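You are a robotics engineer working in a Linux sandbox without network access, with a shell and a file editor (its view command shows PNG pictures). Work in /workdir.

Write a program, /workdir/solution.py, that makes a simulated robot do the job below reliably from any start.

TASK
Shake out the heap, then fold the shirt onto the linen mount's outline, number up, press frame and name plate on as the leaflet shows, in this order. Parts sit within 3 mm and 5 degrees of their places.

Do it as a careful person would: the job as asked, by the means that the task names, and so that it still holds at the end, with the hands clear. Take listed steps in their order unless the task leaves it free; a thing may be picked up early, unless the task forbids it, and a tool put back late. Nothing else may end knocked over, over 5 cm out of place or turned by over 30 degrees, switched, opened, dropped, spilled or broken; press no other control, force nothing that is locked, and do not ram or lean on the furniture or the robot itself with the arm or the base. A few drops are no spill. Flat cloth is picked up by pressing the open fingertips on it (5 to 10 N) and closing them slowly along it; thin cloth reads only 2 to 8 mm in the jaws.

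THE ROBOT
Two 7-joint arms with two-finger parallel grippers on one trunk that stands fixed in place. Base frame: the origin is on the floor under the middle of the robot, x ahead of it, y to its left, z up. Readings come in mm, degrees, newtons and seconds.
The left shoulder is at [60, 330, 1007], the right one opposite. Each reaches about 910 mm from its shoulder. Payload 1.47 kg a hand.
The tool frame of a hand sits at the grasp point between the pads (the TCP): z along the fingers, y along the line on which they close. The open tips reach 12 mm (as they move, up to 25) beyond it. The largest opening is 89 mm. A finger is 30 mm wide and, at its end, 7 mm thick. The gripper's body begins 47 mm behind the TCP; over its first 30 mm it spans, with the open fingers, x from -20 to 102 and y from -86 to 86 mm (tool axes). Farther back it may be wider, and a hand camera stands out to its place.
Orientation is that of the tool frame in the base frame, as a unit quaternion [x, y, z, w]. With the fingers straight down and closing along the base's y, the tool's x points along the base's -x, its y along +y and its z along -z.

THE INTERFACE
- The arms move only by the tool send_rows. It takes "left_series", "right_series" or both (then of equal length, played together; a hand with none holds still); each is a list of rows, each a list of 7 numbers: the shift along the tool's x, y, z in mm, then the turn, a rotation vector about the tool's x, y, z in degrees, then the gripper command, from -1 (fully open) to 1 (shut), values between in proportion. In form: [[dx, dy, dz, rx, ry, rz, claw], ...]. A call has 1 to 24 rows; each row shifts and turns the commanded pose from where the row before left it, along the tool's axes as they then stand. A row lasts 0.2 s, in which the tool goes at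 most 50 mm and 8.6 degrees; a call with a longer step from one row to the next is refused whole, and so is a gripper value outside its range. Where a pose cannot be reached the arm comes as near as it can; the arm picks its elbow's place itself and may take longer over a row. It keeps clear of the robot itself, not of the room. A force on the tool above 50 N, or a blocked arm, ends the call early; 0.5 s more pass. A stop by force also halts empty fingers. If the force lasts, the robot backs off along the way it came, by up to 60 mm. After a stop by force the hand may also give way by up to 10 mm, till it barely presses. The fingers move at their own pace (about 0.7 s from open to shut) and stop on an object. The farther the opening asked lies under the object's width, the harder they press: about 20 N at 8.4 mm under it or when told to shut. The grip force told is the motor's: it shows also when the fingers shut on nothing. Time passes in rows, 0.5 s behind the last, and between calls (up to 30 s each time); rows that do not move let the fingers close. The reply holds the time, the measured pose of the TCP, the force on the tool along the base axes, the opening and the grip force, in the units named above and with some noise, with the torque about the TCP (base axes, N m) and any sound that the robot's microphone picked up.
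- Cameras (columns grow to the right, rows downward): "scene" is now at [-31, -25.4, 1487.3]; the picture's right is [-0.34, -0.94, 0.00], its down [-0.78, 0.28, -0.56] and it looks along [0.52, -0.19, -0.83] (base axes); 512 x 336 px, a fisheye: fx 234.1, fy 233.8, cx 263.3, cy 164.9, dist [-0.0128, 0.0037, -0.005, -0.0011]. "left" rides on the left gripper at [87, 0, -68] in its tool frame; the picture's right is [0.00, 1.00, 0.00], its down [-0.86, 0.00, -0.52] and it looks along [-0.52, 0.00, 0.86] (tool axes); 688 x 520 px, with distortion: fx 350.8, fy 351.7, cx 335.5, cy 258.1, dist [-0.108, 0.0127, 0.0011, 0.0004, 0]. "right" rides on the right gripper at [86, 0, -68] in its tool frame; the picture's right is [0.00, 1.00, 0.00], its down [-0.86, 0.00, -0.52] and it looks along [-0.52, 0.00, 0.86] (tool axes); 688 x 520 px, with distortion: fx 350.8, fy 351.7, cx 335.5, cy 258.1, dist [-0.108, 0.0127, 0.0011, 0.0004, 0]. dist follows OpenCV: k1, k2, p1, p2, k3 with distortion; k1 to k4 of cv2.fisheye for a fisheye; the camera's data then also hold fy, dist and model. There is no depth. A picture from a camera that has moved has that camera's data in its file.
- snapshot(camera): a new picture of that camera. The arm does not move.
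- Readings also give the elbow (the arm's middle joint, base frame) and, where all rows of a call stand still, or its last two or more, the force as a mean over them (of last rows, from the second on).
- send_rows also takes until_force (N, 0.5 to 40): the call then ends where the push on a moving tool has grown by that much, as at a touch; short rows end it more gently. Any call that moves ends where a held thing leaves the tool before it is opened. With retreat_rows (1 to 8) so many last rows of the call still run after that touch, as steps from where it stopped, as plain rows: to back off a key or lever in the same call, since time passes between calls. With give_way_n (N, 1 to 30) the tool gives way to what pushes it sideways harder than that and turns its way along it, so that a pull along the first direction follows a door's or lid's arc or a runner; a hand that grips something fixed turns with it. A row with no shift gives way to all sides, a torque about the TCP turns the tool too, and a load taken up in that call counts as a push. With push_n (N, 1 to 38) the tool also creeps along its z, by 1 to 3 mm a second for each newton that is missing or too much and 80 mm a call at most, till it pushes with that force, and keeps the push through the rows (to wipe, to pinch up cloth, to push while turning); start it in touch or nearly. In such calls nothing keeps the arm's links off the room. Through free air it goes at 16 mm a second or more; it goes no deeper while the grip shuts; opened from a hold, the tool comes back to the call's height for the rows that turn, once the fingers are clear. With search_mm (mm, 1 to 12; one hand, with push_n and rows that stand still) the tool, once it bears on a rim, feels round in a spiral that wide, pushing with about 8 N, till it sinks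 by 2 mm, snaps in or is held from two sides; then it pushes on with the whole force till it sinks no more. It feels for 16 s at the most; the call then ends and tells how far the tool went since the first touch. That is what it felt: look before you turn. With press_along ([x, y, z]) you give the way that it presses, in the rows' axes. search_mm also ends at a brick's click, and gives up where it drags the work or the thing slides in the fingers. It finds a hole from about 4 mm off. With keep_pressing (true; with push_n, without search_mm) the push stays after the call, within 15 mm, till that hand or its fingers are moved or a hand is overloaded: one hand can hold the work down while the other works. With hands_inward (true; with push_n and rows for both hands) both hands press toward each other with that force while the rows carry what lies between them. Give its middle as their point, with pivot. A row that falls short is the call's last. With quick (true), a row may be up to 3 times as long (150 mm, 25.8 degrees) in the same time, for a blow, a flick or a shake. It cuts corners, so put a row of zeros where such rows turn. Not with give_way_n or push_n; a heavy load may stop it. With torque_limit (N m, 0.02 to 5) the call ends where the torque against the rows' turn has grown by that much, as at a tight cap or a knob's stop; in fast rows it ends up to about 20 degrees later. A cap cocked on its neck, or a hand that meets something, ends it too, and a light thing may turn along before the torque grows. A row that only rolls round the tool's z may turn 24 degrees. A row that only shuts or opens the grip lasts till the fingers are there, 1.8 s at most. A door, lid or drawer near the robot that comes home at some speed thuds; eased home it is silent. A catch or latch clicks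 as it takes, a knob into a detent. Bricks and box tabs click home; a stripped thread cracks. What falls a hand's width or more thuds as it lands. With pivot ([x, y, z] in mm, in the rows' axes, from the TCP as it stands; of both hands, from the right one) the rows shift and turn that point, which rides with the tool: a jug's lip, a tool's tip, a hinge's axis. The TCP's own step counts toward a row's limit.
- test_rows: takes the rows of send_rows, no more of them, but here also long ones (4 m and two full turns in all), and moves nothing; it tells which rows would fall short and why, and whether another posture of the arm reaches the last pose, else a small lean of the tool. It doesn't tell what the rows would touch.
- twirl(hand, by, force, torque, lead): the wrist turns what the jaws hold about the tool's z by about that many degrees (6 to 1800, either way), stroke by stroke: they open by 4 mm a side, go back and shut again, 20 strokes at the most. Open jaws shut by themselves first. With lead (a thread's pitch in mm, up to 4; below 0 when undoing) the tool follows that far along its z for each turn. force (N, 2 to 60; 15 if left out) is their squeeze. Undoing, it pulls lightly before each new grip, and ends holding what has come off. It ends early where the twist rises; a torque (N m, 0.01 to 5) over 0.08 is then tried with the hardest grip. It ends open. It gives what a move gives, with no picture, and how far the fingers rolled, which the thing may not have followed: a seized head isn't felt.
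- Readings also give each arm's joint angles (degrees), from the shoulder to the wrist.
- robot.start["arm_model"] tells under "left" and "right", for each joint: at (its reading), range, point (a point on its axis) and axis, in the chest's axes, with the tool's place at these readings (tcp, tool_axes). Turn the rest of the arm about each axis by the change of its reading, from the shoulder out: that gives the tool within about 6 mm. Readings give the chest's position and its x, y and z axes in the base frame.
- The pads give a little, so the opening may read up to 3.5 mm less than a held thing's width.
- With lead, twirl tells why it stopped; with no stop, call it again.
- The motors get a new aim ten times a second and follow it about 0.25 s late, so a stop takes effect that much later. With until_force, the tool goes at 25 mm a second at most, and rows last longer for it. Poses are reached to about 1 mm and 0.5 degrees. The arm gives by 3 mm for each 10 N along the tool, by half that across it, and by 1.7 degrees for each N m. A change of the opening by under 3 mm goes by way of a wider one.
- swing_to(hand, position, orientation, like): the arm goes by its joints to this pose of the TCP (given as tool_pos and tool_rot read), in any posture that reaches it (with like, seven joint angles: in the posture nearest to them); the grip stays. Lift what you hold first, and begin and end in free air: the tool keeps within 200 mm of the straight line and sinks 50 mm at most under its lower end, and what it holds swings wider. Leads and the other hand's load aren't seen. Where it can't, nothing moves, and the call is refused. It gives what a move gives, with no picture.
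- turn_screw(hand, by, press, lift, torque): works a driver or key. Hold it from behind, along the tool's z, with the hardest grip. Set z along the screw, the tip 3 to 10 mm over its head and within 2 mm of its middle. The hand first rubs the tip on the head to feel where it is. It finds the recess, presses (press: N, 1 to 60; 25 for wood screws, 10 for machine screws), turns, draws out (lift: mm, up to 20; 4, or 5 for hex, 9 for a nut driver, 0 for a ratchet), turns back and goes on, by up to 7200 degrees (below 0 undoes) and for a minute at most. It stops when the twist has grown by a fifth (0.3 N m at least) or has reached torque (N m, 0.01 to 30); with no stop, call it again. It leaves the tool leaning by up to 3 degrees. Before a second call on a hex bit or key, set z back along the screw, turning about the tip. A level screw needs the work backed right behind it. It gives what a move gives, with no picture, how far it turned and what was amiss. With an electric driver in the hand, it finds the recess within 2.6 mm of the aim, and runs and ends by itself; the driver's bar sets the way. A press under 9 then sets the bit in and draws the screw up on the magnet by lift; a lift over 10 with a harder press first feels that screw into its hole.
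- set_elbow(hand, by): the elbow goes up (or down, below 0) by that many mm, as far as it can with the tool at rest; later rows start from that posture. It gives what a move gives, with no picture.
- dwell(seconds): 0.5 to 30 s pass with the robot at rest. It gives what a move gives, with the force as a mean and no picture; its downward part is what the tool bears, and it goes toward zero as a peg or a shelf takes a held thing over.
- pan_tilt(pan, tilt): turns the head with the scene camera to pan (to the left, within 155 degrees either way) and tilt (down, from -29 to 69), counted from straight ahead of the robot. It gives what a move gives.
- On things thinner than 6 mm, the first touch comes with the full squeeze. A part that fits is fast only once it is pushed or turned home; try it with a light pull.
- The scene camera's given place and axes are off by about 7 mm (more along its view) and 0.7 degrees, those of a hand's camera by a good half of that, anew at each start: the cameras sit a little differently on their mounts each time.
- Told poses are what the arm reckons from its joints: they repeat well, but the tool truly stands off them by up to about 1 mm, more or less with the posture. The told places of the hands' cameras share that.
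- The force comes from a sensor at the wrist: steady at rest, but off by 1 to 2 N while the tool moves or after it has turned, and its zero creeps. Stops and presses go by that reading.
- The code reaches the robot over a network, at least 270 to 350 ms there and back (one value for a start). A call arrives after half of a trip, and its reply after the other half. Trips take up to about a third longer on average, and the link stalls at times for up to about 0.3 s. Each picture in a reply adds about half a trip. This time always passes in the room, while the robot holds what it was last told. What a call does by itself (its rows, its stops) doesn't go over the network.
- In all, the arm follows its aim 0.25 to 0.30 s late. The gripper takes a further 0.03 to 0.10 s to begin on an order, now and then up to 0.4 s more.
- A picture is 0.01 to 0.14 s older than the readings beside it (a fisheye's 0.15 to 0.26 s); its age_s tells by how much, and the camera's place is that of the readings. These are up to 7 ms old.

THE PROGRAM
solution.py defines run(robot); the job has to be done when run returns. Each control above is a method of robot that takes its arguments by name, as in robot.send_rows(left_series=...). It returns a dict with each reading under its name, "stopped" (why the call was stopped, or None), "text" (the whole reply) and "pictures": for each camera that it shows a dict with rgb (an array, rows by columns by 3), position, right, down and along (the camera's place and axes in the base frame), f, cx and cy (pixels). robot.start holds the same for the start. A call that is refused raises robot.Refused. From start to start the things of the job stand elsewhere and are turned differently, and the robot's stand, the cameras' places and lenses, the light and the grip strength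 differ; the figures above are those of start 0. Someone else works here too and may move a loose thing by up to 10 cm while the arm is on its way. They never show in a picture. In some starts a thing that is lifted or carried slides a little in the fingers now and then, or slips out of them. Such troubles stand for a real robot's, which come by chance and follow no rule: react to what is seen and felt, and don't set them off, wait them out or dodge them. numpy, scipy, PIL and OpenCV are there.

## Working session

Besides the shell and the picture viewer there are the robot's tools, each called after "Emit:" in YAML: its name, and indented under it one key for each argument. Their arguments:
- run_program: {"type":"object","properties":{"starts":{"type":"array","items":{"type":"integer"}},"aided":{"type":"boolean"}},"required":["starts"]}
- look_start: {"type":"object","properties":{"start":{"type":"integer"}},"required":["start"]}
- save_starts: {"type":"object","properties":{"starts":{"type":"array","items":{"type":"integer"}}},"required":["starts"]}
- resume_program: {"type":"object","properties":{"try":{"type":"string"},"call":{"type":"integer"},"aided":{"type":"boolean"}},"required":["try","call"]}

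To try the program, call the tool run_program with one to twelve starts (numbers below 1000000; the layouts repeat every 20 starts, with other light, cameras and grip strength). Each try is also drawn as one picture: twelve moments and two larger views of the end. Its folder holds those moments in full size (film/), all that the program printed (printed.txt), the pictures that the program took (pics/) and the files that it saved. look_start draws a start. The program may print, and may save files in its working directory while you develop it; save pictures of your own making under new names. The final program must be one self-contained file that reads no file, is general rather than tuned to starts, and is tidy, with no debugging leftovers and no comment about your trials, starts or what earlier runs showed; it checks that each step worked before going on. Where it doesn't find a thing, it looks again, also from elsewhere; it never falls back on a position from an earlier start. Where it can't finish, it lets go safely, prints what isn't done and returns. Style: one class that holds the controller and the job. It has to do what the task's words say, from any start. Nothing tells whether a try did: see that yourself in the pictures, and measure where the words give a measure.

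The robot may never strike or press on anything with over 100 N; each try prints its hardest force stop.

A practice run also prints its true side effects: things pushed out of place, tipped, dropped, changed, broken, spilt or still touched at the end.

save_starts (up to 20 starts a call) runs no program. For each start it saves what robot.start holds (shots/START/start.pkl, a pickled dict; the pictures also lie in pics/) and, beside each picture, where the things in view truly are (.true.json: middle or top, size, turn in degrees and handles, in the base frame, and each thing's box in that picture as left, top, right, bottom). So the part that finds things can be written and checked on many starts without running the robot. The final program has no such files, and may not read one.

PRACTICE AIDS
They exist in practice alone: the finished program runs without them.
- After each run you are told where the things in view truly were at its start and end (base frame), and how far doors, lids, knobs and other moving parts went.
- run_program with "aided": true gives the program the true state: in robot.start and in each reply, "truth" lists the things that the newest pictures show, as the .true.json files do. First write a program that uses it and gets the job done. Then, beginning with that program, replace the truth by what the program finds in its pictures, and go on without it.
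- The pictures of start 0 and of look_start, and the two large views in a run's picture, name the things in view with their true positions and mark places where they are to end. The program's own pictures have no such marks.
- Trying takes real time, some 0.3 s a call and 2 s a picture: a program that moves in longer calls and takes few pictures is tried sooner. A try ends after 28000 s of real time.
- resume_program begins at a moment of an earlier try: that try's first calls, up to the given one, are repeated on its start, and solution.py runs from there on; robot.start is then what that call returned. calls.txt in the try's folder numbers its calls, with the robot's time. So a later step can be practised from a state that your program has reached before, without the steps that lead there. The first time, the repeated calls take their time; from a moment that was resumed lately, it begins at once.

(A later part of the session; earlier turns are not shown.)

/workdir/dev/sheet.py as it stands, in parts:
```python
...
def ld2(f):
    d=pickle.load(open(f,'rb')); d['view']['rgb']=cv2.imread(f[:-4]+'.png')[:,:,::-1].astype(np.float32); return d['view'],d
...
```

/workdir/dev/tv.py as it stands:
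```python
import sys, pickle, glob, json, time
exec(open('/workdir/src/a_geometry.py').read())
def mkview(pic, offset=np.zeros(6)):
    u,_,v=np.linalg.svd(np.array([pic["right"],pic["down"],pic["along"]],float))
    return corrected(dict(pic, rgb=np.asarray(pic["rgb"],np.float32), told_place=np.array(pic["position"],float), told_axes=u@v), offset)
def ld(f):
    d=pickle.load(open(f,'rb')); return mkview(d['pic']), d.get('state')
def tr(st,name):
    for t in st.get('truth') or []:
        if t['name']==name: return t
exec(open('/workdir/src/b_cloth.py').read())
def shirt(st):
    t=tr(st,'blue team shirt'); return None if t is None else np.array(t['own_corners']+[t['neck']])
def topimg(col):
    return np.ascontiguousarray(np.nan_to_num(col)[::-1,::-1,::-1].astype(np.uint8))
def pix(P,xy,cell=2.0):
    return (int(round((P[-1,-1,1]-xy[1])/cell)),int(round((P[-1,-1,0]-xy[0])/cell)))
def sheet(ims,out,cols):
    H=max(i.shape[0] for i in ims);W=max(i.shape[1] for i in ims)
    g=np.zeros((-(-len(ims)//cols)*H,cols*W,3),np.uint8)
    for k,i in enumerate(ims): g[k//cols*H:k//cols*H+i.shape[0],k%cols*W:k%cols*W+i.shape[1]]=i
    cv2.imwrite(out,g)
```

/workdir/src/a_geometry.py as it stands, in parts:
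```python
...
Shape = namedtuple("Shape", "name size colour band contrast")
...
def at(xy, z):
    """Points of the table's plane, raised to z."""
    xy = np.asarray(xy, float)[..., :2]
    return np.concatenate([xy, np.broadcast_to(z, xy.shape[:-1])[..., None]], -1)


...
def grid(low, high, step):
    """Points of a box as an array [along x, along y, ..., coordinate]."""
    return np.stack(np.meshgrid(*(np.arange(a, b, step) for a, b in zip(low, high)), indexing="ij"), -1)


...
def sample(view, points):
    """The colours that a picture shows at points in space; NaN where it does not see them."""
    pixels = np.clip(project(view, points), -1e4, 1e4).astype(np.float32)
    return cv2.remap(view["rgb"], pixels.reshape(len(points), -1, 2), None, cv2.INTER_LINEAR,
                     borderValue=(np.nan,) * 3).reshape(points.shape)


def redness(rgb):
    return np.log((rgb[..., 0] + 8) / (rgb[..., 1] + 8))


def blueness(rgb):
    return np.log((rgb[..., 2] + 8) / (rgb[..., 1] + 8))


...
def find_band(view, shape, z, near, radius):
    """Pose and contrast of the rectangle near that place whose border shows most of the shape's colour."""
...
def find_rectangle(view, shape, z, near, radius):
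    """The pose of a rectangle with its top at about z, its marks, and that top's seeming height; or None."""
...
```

```bash
cd /workdir; for f in runs/013_start*/log.txt runs/014_start*/log.txt; do echo "== $f"; grep -n "true name plate\|! fit_plate\|! fit_frame\|left the\|slip\|thud" $f | sed 's/ \+/ /g; s/true name plate//' | awk '{k=$0; sub(/^[0-9]+:/,"",k); if(k!=p) print; p=k}' | cut -c1-150 | tail -n +2 | head -14; done 2>/dev/null | head -190
```

```text
== runs/013_start0/log.txt
292: ! fit_frame: a place was out of reach
317:  [238.0, -453.0, 757.0] -2.0 0 [751.0, 763.0]
440: ! fit_plate: a place was out of reach
462:  [296.0, 234.0, 826.0] 0.0 0 [821.0, 832.0]
492:  [243.0, 248.0, 852.0] 0.0 0 [846.0, 858.0]
513:  [241.0, 248.0, 832.0] 1.0 0 [827.0, 838.0]
== runs/013_start1/log.txt
142: TEXT stopped in row 12 (right hand): the held thing left the tool; the commanded pose is now the measured one
143: ! fit_frame: stopped in row 12 (right hand): the held thing left the tool; the commanded pose is now the measured one
164:  [241.0, -470.0, 757.0] 0.0 0 [751.0, 763.0]
187: ! fit_frame: the frame is not where it was seen
205:  [241.0, -470.0, 757.0] 0.0 0 [751.0, 763.0]
293: ! fit_plate: a place was out of reach
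315:  [296.0, 236.0, 826.0] 1.0 0 [821.0, 832.0]
345:  [243.0, 247.0, 852.0] 0.0 3 [846.0, 858.0]
366:  [241.0, 245.0, 832.0] 1.0 0 [827.0, 838.0]
== runs/013_start11/log.txt
198: ! fit_plate: a place was out of reach
220:  [293.0, 234.0, 826.0] 1.0 0 [821.0, 832.0]
250:  [243.0, 247.0, 853.0] 0.0 1 [847.0, 858.0]
271:  [242.0, 249.0, 832.0] 1.0 0 [827.0, 838.0]
== runs/013_start13/log.txt
211:  [240.0, 149.0, 852.0] -1.0 8 [842.0, 863.0]
226:  [242.0, 150.0, 832.0] 0.0 0 [827.0, 838.0]
== runs/013_start16/log.txt
275:  [248.0, -303.0, 757.0] -7.0 0 [751.0, 763.0]
335: ! fit_frame: the fingers missed the frame's rail
359:  [248.0, -303.0, 757.0] -7.0 0 [751.0, 763.0]
418: ! fit_frame: stopped in row 16 (right hand): the arm was blocked; the commanded pose is now the measured one
== runs/013_start19/log.txt
200:  [241.0, 150.0, 850.0] 0.0 5 [841.0, 858.0]
213:  [244.0, 151.0, 849.0] 0.0 1 [843.0, 855.0]
233:  [243.0, 149.0, 832.0] 0.0 0 [827.0, 838.0]
== runs/013_start2/log.txt
282: TEXT stopped in row 19 (right hand): the held thing left the tool; the commanded pose is now the measured one
283: ! fit_frame: stopped in row 19 (right hand): the held thing left the tool; the commanded pose is now the measured one
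304:  [250.0, -451.0, 757.0] -2.0 0 [751.0, 763.0]
442: ! fit_plate: a place was out of reach
464:  [293.0, 235.0, 826.0] 0.0 0 [821.0, 832.0]
491: TEXT stopped in row 6 (left hand): the held thing left the tool; the commanded pose is now the measured one
492: ! seat_plate: stopped in row 6 (left hand): the held thing left the tool; the commanded pose is now the measured one
493: ! fit_plate: stopped in row 6 (left hand): the held thing left the tool; the commanded pose is now the measured one
510:  [293.0, 248.0, 826.0] 9.0 180 [821.0, 832.0]
540:  [244.0, 246.0, 853.0] 0.0 178 [846.0, 859.0]
566:  [241.0, 252.0, 838.0] 0.0 180 [832.0, 844.0]
570: ! fit_plate: the name plate does not click home
587:  [241.0, 252.0, 838.0] 0.0 180 [832.0, 844.0]
617:  [244.0, 247.0, 863.0] 1.0 175 [857.0, 870.0]
== runs/013_start36/log.txt
212:  [247.0, 344.0, 851.0] 1.0 2 [844.0, 858.0]
228:  [246.0, 349.0, 832.0] 0.0 0 [827.0, 838.0]
== runs/013_start5/log.txt
350:  [243.0, 150.0, 849.0] -1.0 7 [839.0, 859.0]
365:  [243.0, 149.0, 832.0] 0.0 0 [827.0, 838.0]
== runs/013_start6/log.txt
200:  [240.0, 151.0, 848.0] 0.0 3 [841.0, 856.0]
215:  [242.0, 149.0, 832.0] 0.0 0 [827.0, 838.0]
== runs/013_start7/log.txt
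342: TEXT stopped in row 11 (right hand): the held thing left the tool; the commanded pose is now the measured one
343: ! fit_plate: stopped in row 11 (right hand): the held thing left the tool; the commanded pose is now the measured one
360:  [272.0, -416.0, 756.0] 0.0 38 [747.0, 766.0]
383: ! fit_plate: the fingers missed the name plate
400:  [275.0, -416.0, 756.0] 1.0 38 [747.0, 766.0]
423: ! fit_plate: the fingers missed the name plate
440:  [277.0, -417.0, 756.0] 2.0 38 [747.0, 766.0]
463: ! fit_plate: the fingers missed the name plate
== runs/013_start9/log.txt
343: ! fit_plate: a place was out of reach
365:  [296.0, 233.0, 826.0] -1.0 0 [821.0, 832.0]
395:  [244.0, 251.0, 852.0] 0.0 0 [846.0, 858.0]
416:  [243.0, 249.0, 832.0] 0.0 0 [827.0, 838.0]
== runs/014_start40/log.txt
670:  [248.0, 251.0, 851.0] 0.0 1 [845.0, 857.0]
683:  [244.0, 252.0, 849.0] 0.0 1 [843.0, 855.0]
696:  [245.0, 253.0, 847.0] 0.0 0 [842.0, 853.0]
707: ! fit_plate: the name plate's pins do not find their holes
728:  [305.0, 253.0, 826.0] 0.0 0 [820.0, 832.0]
765:  [244.0, 247.0, 850.0] 0.0 2 [843.0, 856.0]
781:  [242.0, 250.0, 832.0] 0.0 0 [827.0, 838.0]
== runs/014_start41/log.txt
553:  [240.0, 244.0, 847.0] 1.0 1 [841.0, 852.0]
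568:  [243.0, 248.0, 832.0] 0.0 0 [827.0, 838.0]
== runs/014_start42/log.txt
597:  [245.0, 263.0, 850.0] 1.0 0 [845.0, 856.0]
612:  [243.0, 261.0, 832.0] 0.0 0 [827.0, 838.0]
== runs/014_start45/log.txt
== runs/014_start46/log.txt
== runs/014_start47/log.txt
== runs/014_start48/log.txt
== runs/014_start49/log.txt
701: ! fit_frame: the frame does not click home
726:  [248.0, -446.0, 757.0] 8.0 0 [751.0, 763.0]
== runs/014_start51/log.txt
584: ! fit_frame: the frame stands on something
609:  [234.0, -419.0, 757.0] -7.0 0 [751.0, 763.0]
657: ! fit_frame: the frame is not found
676:  [234.0, -419.0, 757.0] -7.0 0 [751.0, 763.0]
724: ! fit_frame: the frame is not found
743:  [234.0, -419.0, 757.0] -7.0 0 [751.0, 763.0]
791: ! fit_frame: the frame is not found
== runs/014_start53/log.txt
551: ! fit_frame: the frame does not click home
576:  [240.0, -520.0, 757.0] 5.0 0 [751.0, 763.0]
618: ! fit_frame: the frame is not found
637:  [240.0, -520.0, 757.0] 5.0 0 [751.0, 763.0]
679: ! fit_frame: the frame is not found
698:  [240.0, -520.0, 757.0] 5.0 0 [751.0, 763.0]
740: ! fit_frame: the frame is not found
== runs/014_start56/log.txt
634:  [243.0, 347.0, 850.0] 0.0 1 [844.0, 856.0]
650:  [242.0, 348.0, 832.0] 1.0 0 [827.0, 838.0]
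== runs/014_start59/log.txt
562: ! fit_frame: the fingers missed the frame's rail
583:  [233.0, -513.0, 757.0] -6.0 0 [751.0, 763.0]
710: TEXT stopped in row 7 (right hand): the held thing left the tool; the commanded pose is now the measured one
711: ! fit_plate: stopped in row 7 (right hand): the held thing left the tool; the commanded pose is now the measured one
729:  [274.0, -501.0, 757.0] -4.0 180 [751.0, 762.0]
756: TEXT stopped in row 8 (right hand): the held thing left the tool; the commanded pose is now the measured one
757: ! pick_plate: stopped in row 8 (right hand): the held thing left the tool; the commanded pose is now the measured one
758: ! fit_plate: stopped in row 8 (right hand): the held thing left the tool; the commanded pose is now the measured one
776:  [259.0, -501.0, 757.0] -8.0 180 [751.0, 762.0]
804: ! fit_plate: the fingers missed the name plate
822:  [259.0, -501.0, 757.0] -8.0 180 [751.0, 762.0]
850: ! fit_plate: the fingers missed the name plate
```

```bash
cd /workdir; sed -n 690,712p runs/014_start59/log.txt | sed 's/ \+/ /g' | sed 's/ q\[.*//' | grep -v "linen mount\|frame board" | cut -c1-200; echo; sed -n 330,344p runs/013_start7/log.txt | sed 's/ \+/ /g' | sed 's/ q\[.*//' | cut -c1-200; echo; sed -n 478,493p runs/013_start2/log.txt | sed 's/ \+/ /g' | sed 's/ q\[.*//' | cut -c1-200; echo;  sed -n 130,143p runs/013_start1/log.txt | sed 's/ \+/ /g' | sed 's/ q\[.*//' | cut -c1-200; ls runs/013_start7/*plate*.png runs/014_start59/*plate*.png runs/013_start2/*plate*.png
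```

```text
 #236 send_rows 5 {} t=600.4 real=4006
 r [233, -513, 839] h84 l-30 r0 e[-0.1, 0.2, -0.3] F[0.1, 0.7, 0.2] g44.0/0
 > see_plate(right,763.0,25) 
 pic p237_see_plate_r [[491, 183, 776], [496, 130, 777], [387, 148, 793], [403, 153, 779], [463, 139, 788]] {'top_z': 807.0, 'lies_open': 0.26}
 true glazed box frame [380.0, 149.0, 796.0] 0.0 0 [760.0, 832.0]
 true name plate [233.0, -513.0, 757.0] -6.0 0 [751.0, 763.0]
 < see_plate = [233.2, -512.8, -6.1]
 #238 send_rows 4 {} t=603.5 real=4011
 r [233, -512, 799] h84 l-30 r0 e[-0.4, 0.4, -0.5] F[-0.3, 0.7, 0.1] g35.5/0
 #239 send_rows 13 {until_force:2.5} t=606.1 real=4013
 r [234, -513, 780] h84 l-30 r0 e[1.0, -0.5, 18.3] F[0.6, 0.1, 0.8] g35.5/0
 TEXT stopped in row 9 (right hand): the force on the tool changed by as much as was asked; the commanded pose now lies on the row's line, as far along as the tool got
 #240 send_rows 10 {} t=609.7 real=4018
 r [234, -513, 786] h84 l-30 r0 e[-0.6, 0.1, -0.4] F[0.3, 0.0, -0.2] g16.8/25
 #241 send_rows 4 {} t=611.4 real=4021
 r [235, -513, 798] h84 l-30 r0 e[0.6, 0.4, 0.0] F[0.3, 0.0, -0.8] g16.0/22
 #242 send_rows 24 {} t=613.4 real=4024
 r [324, -433, 797] h89 l-30 r0 e[30.8, -467.9, -79.4] F[0.9, 0.2, 0.1] g0.0/21
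 TEXT stopped in row 7 (right hand): the held thing left the tool; the commanded pose is now the measured one
 ! fit_plate: stopped in row 7 (right hand): the held thing left the tool; the commanded pose is now the measured one
 > set_down() 

 true box frame board [385.0, -559.0, 748.0] -2.0 0 [740.0, 757.0]
 true linen mount [380.0, 149.0, 759.0] 0.0 0 [752.0, 767.0]
 < see_plate = [239.7, -553.4, -1.8]
 #93 send_rows 4 {} t=289.4 real=512
 r [240, -553, 800] h88 l-30 r0 e[0.5, 0.7, 0.0] F[0.2, -0.3, 0.0] g35.1/0
 #94 send_rows 13 {until_force:2.5} t=292.0 real=515
 r [240, -554, 780] h88 l-30 r0 e[-0.0, -0.9, 18.1] F[0.0, 0.0, 0.2] g35.1/0
 TEXT stopped in row 9 (right hand): the force on the tool changed by as much as was asked; the commanded pose now lies on the row's line, as far along as the tool got
 #95 send_rows 7 {} t=294.7 real=518
 r [241, -554, 783] h88 l-30 r0 e[0.9, 0.0, -0.3] F[3.3, -0.4, -0.3] g17.9/28
 #96 send_rows 24 {} t=297.6 real=522
 r [260, -371, 801] h90 l-30 r0 e[-33.6, -375.6, -79.8] F[0.0, 1.8, 0.5] g0.0/22
 TEXT stopped in row 11 (right hand): the held thing left the tool; the commanded pose is now the measured one
 ! fit_plate: stopped in row 11 (right hand): the held thing left the tool; the commanded pose is now the measured one
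 > set_down() 

 < see_plate = [292.2, 235.4, 0.7]
 #130 send_rows 4 {} t=370.9 real=624
 l [292, 236, 881] h-89 l-30 r0 e[0.1, 0.8, 0.3] F[0.0, -0.1, -0.1] g35.9/0
 #131 send_rows 13 {until_force:2.5} t=374.3 real=627
 l [293, 236, 849] h-89 l-30 r0 e[0.7, 0.3, 6.1] F[0.3, -0.1, 0.7] g36.4/0
 TEXT stopped in row 13 (left hand): the force on the tool changed by as much as was asked; the commanded pose now lies on the row's line, as far along as the tool got
 #132 send_rows 7 {} t=377.2 real=630
 l [292, 236, 852] h-89 l-30 r0 e[-0.4, 0.1, 0.2] F[0.1, 0.0, 0.0] g16.1/22
 #133 send_rows 5 {} t=379.1 real=633
 l [294, 248, 880] h-90 l-30 r0 e[0.2, -0.3, -0.2] F[0.2, 0.2, -0.4] g16.1/22
 > seat_plate(left,[243.6, 248.2, 0.4]) 
 #134 send_rows 6 {} t=381.6 real=636
 l [244, 248, 879] h-90 l-30 r0 e[-0.1, -0.1, 0.4] F[0.2, 0.0, 0.1] g0.0/17
 TEXT stopped in row 6 (left hand): the held thing left the tool; the commanded pose is now the measured one
 ! seat_plate: stopped in row 6 (left hand): the held thing left the tool; the commanded pose is now the measured one
 ! fit_plate: stopped in row 6 (left hand): the held thing left the tool; the commanded pose is now the measured one

 #44 send_rows 12 {until_force:3} t=111.7 real=382
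 r [478, -232, 824] h0 l0 r0 e[-0.7, -0.7, 10.0] F[-0.5, -0.3, 0.8] g44.9/0
 TEXT stopped in row 10 (right hand): the force on the tool changed by as much as was asked; the commanded pose now lies on the row's line, as far along as the tool got
 #45 send_rows 1 {} t=112.8 real=383
 r [479, -232, 824] h0 l0 r0 e[0.6, -0.8, -0.6] F[-0.2, 0.3, 0.0] g44.9/0
 #46 send_rows 6 {} t=115.5 real=387
 l [358, 3, 826] h0 l0 r0 e[0.4, 1.2, 1.1] F[0.3, 2.9, 2.6] g17.9/25
 r [478, -231, 826] h0 l0 r0 e[-0.0, 0.3, 1.3] F[-0.7, -1.2, 3.4] g17.9/25
 < grip_rails = {left:824.6,right:824.4}
 #47 send_rows 21 {} t=118.7 real=394
 l [346, 109, 908] h0 l0 r0 e[24.8, -255.5, 0.2] F[-0.6, -0.3, -3.0] g19.6/25
 r [467, -121, 908] h0 l0 r0 e[25.8, -253.0, -0.1] F[-0.4, 0.8, 0.2] g0.0/20
 TEXT stopped in row 12 (right hand): the held thing left the tool; the commanded pose is now the measured one
 ! fit_frame: stopped in row 12 (right hand): the held thing left the tool; the commanded pose is now the measured one
runs/013_start2/p113_find_plate_r.png
runs/013_start2/p115_see_plate_r.png
runs/013_start2/p127_find_plate_l.png
runs/013_start2/p129_see_plate_l.png
runs/013_start2/p138_find_plate_l.png
runs/013_start2/p140_see_plate_l.png
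runs/013_start2/p146_see_plate_l.png
runs/013_start2/p155_see_plate_l.png
runs/013_start2/p159_find_plate_l.png
runs/013_start2/p161_see_plate_l.png
runs/013_start2/p167_see_plate_l.png
runs/013_start2/p176_see_plate_l.png
runs/013_start7/p090_find_plate_r.png
runs/013_start7/p092_see_plate_r.png
runs/013_start7/p100_find_plate_r.png
runs/013_start7/p102_see_plate_r.png
runs/013_start7/p109_find_plate_r.png
runs/013_start7/p111_see_plate_r.png
runs/013_start7/p118_find_plate_r.png
runs/013_start7/p120_see_plate_r.png
runs/014_start59/p232_find_plate_r.png
runs/014_start59/p237_see_plate_r.png
runs/014_start59/p248_find_plate_r.png
runs/014_start59/p253_see_plate_r.png
runs/014_start59/p262_find_plate_r.png
runs/014_start59/p267_see_plate_r.png
runs/014_start59/p276_find_plate_r.png
runs/014_start59/p281_see_plate_r.png
```

```bash
cd /workdir; cat > /tmp/v.py <<'E'
import sys,cv2,numpy as np
fs=["014_start59/p237_see_plate_r","014_start59/p253_see_plate_r","013_start7/p102_see_plate_r","013_start2/p140_see_plate_l","014_start40/p251_see_plate_l","013_start2/p146_see_plate_l"]
ims=[cv2.resize(cv2.imread(f"runs/{f}.png")[130:400,170:510],None,fx=1.6,fy=1.6,interpolation=cv2.INTER_CUBIC) for f in fs]
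cv2.imwrite("/tmp/a.png",np.vstack([np.hstack(ims[:3]),np.hstack(ims[3:])]))
E
python3 /tmp/v.py
```

```text
(no output)
```

View /tmp/a.png

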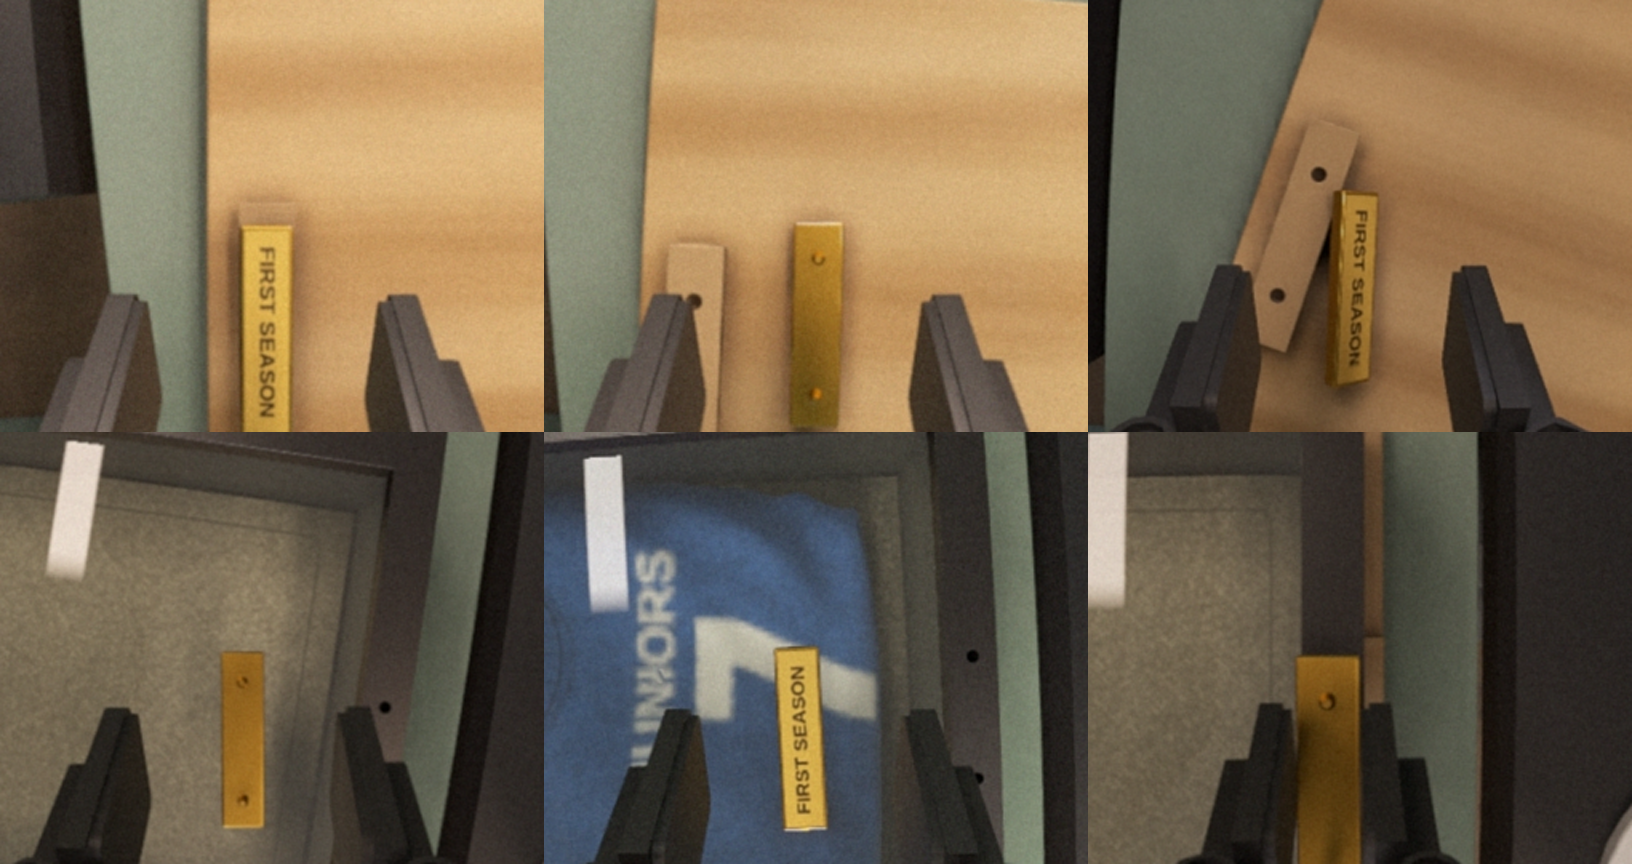

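```bash
cd /workdir; cp -r src old/src014; cat > /tmp/p.py <<'E'
import sys; sys.argv=['x']
exec(open('/workdir/dev/sheet.py').read().split("if __name__")[0])
PADS = Shape("pad", (312.0, 272.0), lambda rgb: np.where(blueness(rgb) > 0.05, np.nan, redness(rgb)), 10.0, 0.08)
fs=sorted(glob.glob('/workdir/runs/014_*/p*check_mount*.pkl'))+sorted(glob.glob('/workdir/runs/014_*/p007_calibrate_l.pkl'))
for f in fs:
    v,d=ld2(f); t={x['name']:x for x in d['truth'] or []}
    near=v['place'][:2]
    pose,c=find_band(v,PADS,758,near,140)
    r=find_rectangle(v,PADS,758,near,140)
    m=t.get('linen mount'); p=t.get('mounting pad')
    print(f[14:-4],round(c,2),None if r is None else (r[0].round(1),len(r[1]),round(r[2],1)), m and m['centre'][:2], p and (p['centre'][:2],p['yaw']+90), None if d['mount'] is None else d['mount'].round(1))
E
python3 /tmp/p.py
```

```text
014_start40/p127_check_mount_l 0.25 (array([3.811e+02, 2.500e+02, 2.000e-01]), 13, np.float64(757.7)) [380.0, 250.0] ([380.0, 249.0], 0.0) [381.  249.6  -0. ]
014_start40/p187_check_mount_l 0.25 (array([380.9, 249.5,   0. ]), 16, np.float64(758.4)) [380.0, 250.0] ([380.0, 249.0], 0.0) [381.  249.6  -0. ]
014_start40/p189_check_mount_l 0.25 (array([381.1, 250.6,  -0. ]), 16, np.float64(758.8)) [380.0, 250.0] ([380.0, 249.0], 0.0) [381.  249.6  -0. ]
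014_start40/p191_check_mount_l 0.24 (array([ 3.813e+02,  2.492e+02, -1.000e-01]), 15, np.float64(755.3)) [380.0, 250.0] ([380.0, 249.0], 0.0) [381.  249.6  -0. ]
014_start41/p120_check_mount_l 0.23 (array([379.2, 248.4,   0.6]), 16, np.float64(758.9)) [380.0, 249.0] ([380.0, 249.0], 0.0) [379.2 248.9   0.7]
014_start41/p153_check_mount_l 0.23 (array([379.3, 248.3,   0.6]), 16, np.float64(758.5)) [380.0, 249.0] ([380.0, 249.0], 0.0) [379.2 248.9   0.7]
014_start42/p108_check_mount_l 0.23 (array([381.6, 260.7,   0.4]), 16, np.float64(758.4)) [381.0, 261.0] ([381.0, 261.0], 0.0) [3.812e+02 2.492e+02 3.000e-01]
014_start42/p165_check_mount_l 0.23 (array([381.6, 260.7,   0.4]), 16, np.float64(758.3)) [380.0, 261.0] ([381.0, 261.0], 0.0) [3.818e+02 2.617e+02 3.000e-01]
014_start42/p167_check_mount_l 0.24 (array([382.3, 261.3,   0.5]), 16, np.float64(758.9)) [380.0, 261.0] ([381.0, 261.0], 0.0) [3.818e+02 2.617e+02 3.000e-01]
014_start42/p169_check_mount_l 0.22 (array([3.813e+02, 2.606e+02, 2.000e-01]), 16, np.float64(758.5)) [380.0, 261.0] ([381.0, 261.0], 0.0) [3.818e+02 2.617e+02 3.000e-01]
014_start46/p216_check_mount_l 0.24 (array([379.4, 149.1,  -0. ]), 16, np.float64(757.8)) [380.0, 149.0] ([380.0, 149.0], 0.0) [379.4 149.5  -0. ]
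014_start47/p214_check_mount_l 0.24 (array([ 3.802e+02,  1.488e+02, -2.000e-01]), 16, np.float64(758.3)) [380.0, 149.0] ([380.0, 149.0], 0.0) [ 3.803e+02  1.491e+02 -2.000e-01]
014_start49/p148_check_mount_l 0.23 (array([ 3.802e+02,  2.484e+02, -1.000e-01]), 16, np.float64(759.2)) [380.0, 249.0] ([380.0, 249.0], 0.0) [ 3.805e+02  2.487e+02 -1.000e-01]
014_start49/p207_check_mount_l 0.24 (array([ 3.801e+02,  2.491e+02, -1.000e-01]), 15, np.float64(757.6)) [379.0, 249.0] ([380.0, 249.0], 0.0) [ 3.805e+02  2.487e+02 -1.000e-01]
014_start49/p209_check_mount_l 0.23 (array([ 3.807e+02,  2.492e+02, -1.000e-01]), 14, np.float64(756.9)) [379.0, 249.0] ([380.0, 249.0], 0.0) [ 3.805e+02  2.487e+02 -1.000e-01]
014_start49/p211_check_mount_l 0.23 (array([ 3.805e+02,  2.482e+02, -1.000e-01]), 16, np.float64(758.9)) [379.0, 249.0] ([380.0, 249.0], 0.0) [ 3.805e+02  2.487e+02 -1.000e-01]
014_start51/p120_check_mount_l 0.23 (array([3.795e+02, 2.493e+02, 2.000e-01]), 16, np.float64(758.8)) [380.0, 249.0] ([380.0, 249.0], 0.0) [3.799e+02 2.497e+02 2.000e-01]
014_start51/p180_check_mount_l 0.23 (array([3.796e+02, 2.497e+02, 2.000e-01]), 16, np.float64(758.1)) [380.0, 249.0] ([380.0, 249.0], 0.0) [3.799e+02 2.497e+02 2.000e-01]
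014_start51/p182_check_mount_l 0.24 (array([3.800e+02, 2.495e+02, 2.000e-01]), 15, np.float64(756.9)) [380.0, 249.0] ([380.0, 249.0], 0.0) [3.799e+02 2.497e+02 2.000e-01]
014_start51/p184_check_mount_l 0.09 (array([3.793e+02, 2.499e+02, 3.000e-01]), 11, np.float64(757.4)) [380.0, 249.0] ([380.0, 249.0], 0.0) [3.799e+02 2.497e+02 2.000e-01]
014_start53/p122_check_mount_l 0.25 (array([380.3, 149.7,  -0.5]), 16, np.float64(758.7)) [380.0, 149.0] ([380.0, 149.0], 0.0) [380.4 150.2  -0.5]
014_start53/p153_check_mount_l 0.25 (array([380.2, 150.1,  -0.5]), 16, np.float64(758.1)) [380.0, 149.0] ([380.0, 149.0], 0.0) [380.4 150.2  -0.5]
014_start53/p155_check_mount_l 0.25 (array([379.2, 150.5,  -0.7]), 16, np.float64(759.2)) [380.0, 149.0] ([380.0, 149.0], 0.0) [380.4 150.2  -0.5]
014_start53/p157_check_mount_l 0.23 (array([381.4, 149.5,  -0.4]), 16, np.float64(758.2)) [380.0, 149.0] ([380.0, 149.0], 0.0) [380.4 150.2  -0.5]
014_start53/p159_check_mount_l 0.03 None [380.0, 149.0] ([380.0, 149.0], 0.0) [380.4 150.2  -0.5]
014_start56/p122_check_mount_l 0.25 (array([3.794e+02, 3.483e+02, 1.000e-01]), 16, np.float64(758.2)) [380.0, 349.0] ([380.0, 349.0], 0.0) [3.792e+02 3.488e+02 2.000e-01]
014_start56/p177_check_mount_l 0.25 (array([3.789e+02, 3.487e+02, 2.000e-01]), 16, np.float64(757.7)) [379.0, 349.0] ([380.0, 349.0], 0.0) [3.792e+02 3.488e+02 2.000e-01]
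014_start56/p179_check_mount_l 0.24 (array([3.794e+02, 3.488e+02, 2.000e-01]), 16, np.float64(757.9)) [379.0, 349.0] ([380.0, 349.0], 0.0) [3.792e+02 3.488e+02 2.000e-01]
014_start56/p181_check_mount_l 0.24 (array([3.788e+02, 3.484e+02, 2.000e-01]), 16, np.float64(758.4)) [379.0, 349.0] ([380.0, 349.0], 0.0) [3.792e+02 3.488e+02 2.000e-01]
014_start59/p129_check_mount_l 0.21 (array([ 3.793e+02,  1.478e+02, -2.000e-01]), 16, np.float64(760.6)) [380.0, 149.0] ([380.0, 149.0], 0.0) [ 3.799e+02  1.488e+02 -3.000e-01]
014_start59/p184_check_mount_l 0.21 (array([ 3.793e+02,  1.487e+02, -3.000e-01]), 16, np.float64(759.3)) [379.0, 149.0] ([380.0, 149.0], 0.0) [ 3.799e+02  1.488e+02 -3.000e-01]
014_start59/p208_check_mount_l 0.21 (array([ 3.796e+02,  1.487e+02, -3.000e-01]), 16, np.float64(759.4)) [379.0, 149.0] ([380.0, 149.0], 0.0) [ 3.799e+02  1.488e+02 -3.000e-01]
014_start40/p007_calibrate_l 0.17 (array([378.5, 252.1,   0. ]), 16, np.float64(749.2)) [380.0, 249.0] ([380.0, 249.0], 0.0) None
014_start41/p007_calibrate_l 0.21 (array([379.8, 251.4,   0.7]), 16, np.float64(755.1)) [380.0, 249.0] ([380.0, 249.0], 0.0) None
014_start42/p007_calibrate_l 0.17 (array([3.819e+02, 2.501e+02, 3.000e-01]), 16, np.float64(749.5)) [380.0, 249.0] ([380.0, 249.0], 0.0) None
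014_start45/p007_calibrate_l 0.23 (array([ 3.814e+02,  1.463e+02, -2.000e-01]), 16, np.float64(757.4)) [380.0, 149.0] ([380.0, 149.0], 0.0) None
014_start46/p007_calibrate_l 0.17 (array([3.796e+02, 1.530e+02, 1.000e-01]), 16, np.float64(749.5)) [380.0, 149.0] ([380.0, 149.0], 0.0) None
014_start47/p007_calibrate_l 0.18 (array([380.9, 157. ,  -0. ]), 16, np.float64(749.8)) [380.0, 149.0] ([380.0, 149.0], 0.0) None
014_start48/p007_calibrate_l 0.18 (array([ 3.815e+02,  2.468e+02, -1.000e-01]), 16, np.float64(749.6)) [380.0, 249.0] ([380.0, 249.0], 0.0) None
014_start49/p007_calibrate_l 0.23 (array([ 3.760e+02,  2.474e+02, -1.000e-01]), 16, np.float64(757.1)) [380.0, 249.0] ([380.0, 249.0], 0.0) None
014_start51/p007_calibrate_l 0.22 (array([3.832e+02, 2.458e+02, 2.000e-01]), 16, np.float64(755.4)) [380.0, 249.0] ([380.0, 249.0], 0.0) None
014_start53/p007_calibrate_l 0.19 (array([377.8, 153.3,  -0.5]), 16, np.float64(750.6)) [380.0, 149.0] ([380.0, 149.0], 0.0) None
014_start56/p007_calibrate_l 0.25 (array([3.808e+02, 3.482e+02, 1.000e-01]), 16, np.float64(762.1)) [380.0, 349.0] ([380.0, 349.0], 0.0) None
014_start59/p007_calibrate_l 0.2 (array([375.4, 143. ,  -0.4]), 16, np.float64(756.5)) [380.0, 149.0] ([380.0, 149.0], 0.0) None
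```

```bash
cd /workdir; cat > /tmp/p.py <<'E'
import sys; sys.argv=['x']
exec(open('/workdir/dev/sheet.py').read().split("if __name__")[0])
ims=[]
for f in ["014_start40/p251_see_plate_l","014_start40/p246_find_plate_l","013_start2/p140_see_plate_l","013_start2/p129_see_plate_l","013_start0/p128_see_plate_l","014_start41/p174_find_frame_l"]:
    try: v,d=ld2(f"/workdir/runs/{f}.pkl")
    except Exception as e: print(e); continue
    t={x['name']:x for x in d['truth'] or []}; fr=t['glazed box frame']
    c=np.array(fr['centre'][:2])+(-137,0)
    P=grid(c-(20,45),c+(20,45),0.2); im=sample(v,at(P,832))
    g=np.log(np.nan_to_num(im).sum(-1)+10); D=cv2.GaussianBlur(g,(0,0),20)-cv2.GaussianBlur(g,(0,0),5)
    for lo,hi in ((0,225),(225,450)):
        s=D[75:125,lo:hi]; i=np.unravel_index(s.argmax(),s.shape); print(f,(P[75+i[0],lo+i[1]]-c).round(1),s.max().round(2))
    ims.append(np.clip(topimg(im).astype(int)*2,0,255).astype(np.uint8))
sheet(ims,'/tmp/a.png',3)
E
python3 /tmp/p.py; ls runs/013_start0/*see_plate*png
```

```text
014_start40/p251_see_plate_l [ -0.8 -20.4] 1.61
014_start40/p251_see_plate_l [-1.6 24. ] 1.11
014_start40/p246_find_plate_l [ -0.4 -21.6] 1.22
014_start40/p246_find_plate_l [-0.6 22.8] 1.17
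013_start2/p140_see_plate_l [ -1.  -22.6] 1.61
013_start2/p140_see_plate_l [-5. -0.] 0.2
013_start2/p129_see_plate_l [ -0.4 -22.4] 1.36
013_start2/p129_see_plate_l [-5.  33.6] 0.3
013_start0/p128_see_plate_l [ -3.6 -21. ] 0.61
013_start0/p128_see_plate_l [-0.4 -0. ] 0.14
014_start41/p174_find_frame_l [ -2.  -25.2] 0.8
014_start41/p174_find_frame_l [-2.8 19.2] 0.86
runs/013_start0/p114_see_plate_r.png
runs/013_start0/p128_see_plate_l.png
runs/013_start0/p134_see_plate_l.png
runs/013_start0/p141_see_plate_l.png
```

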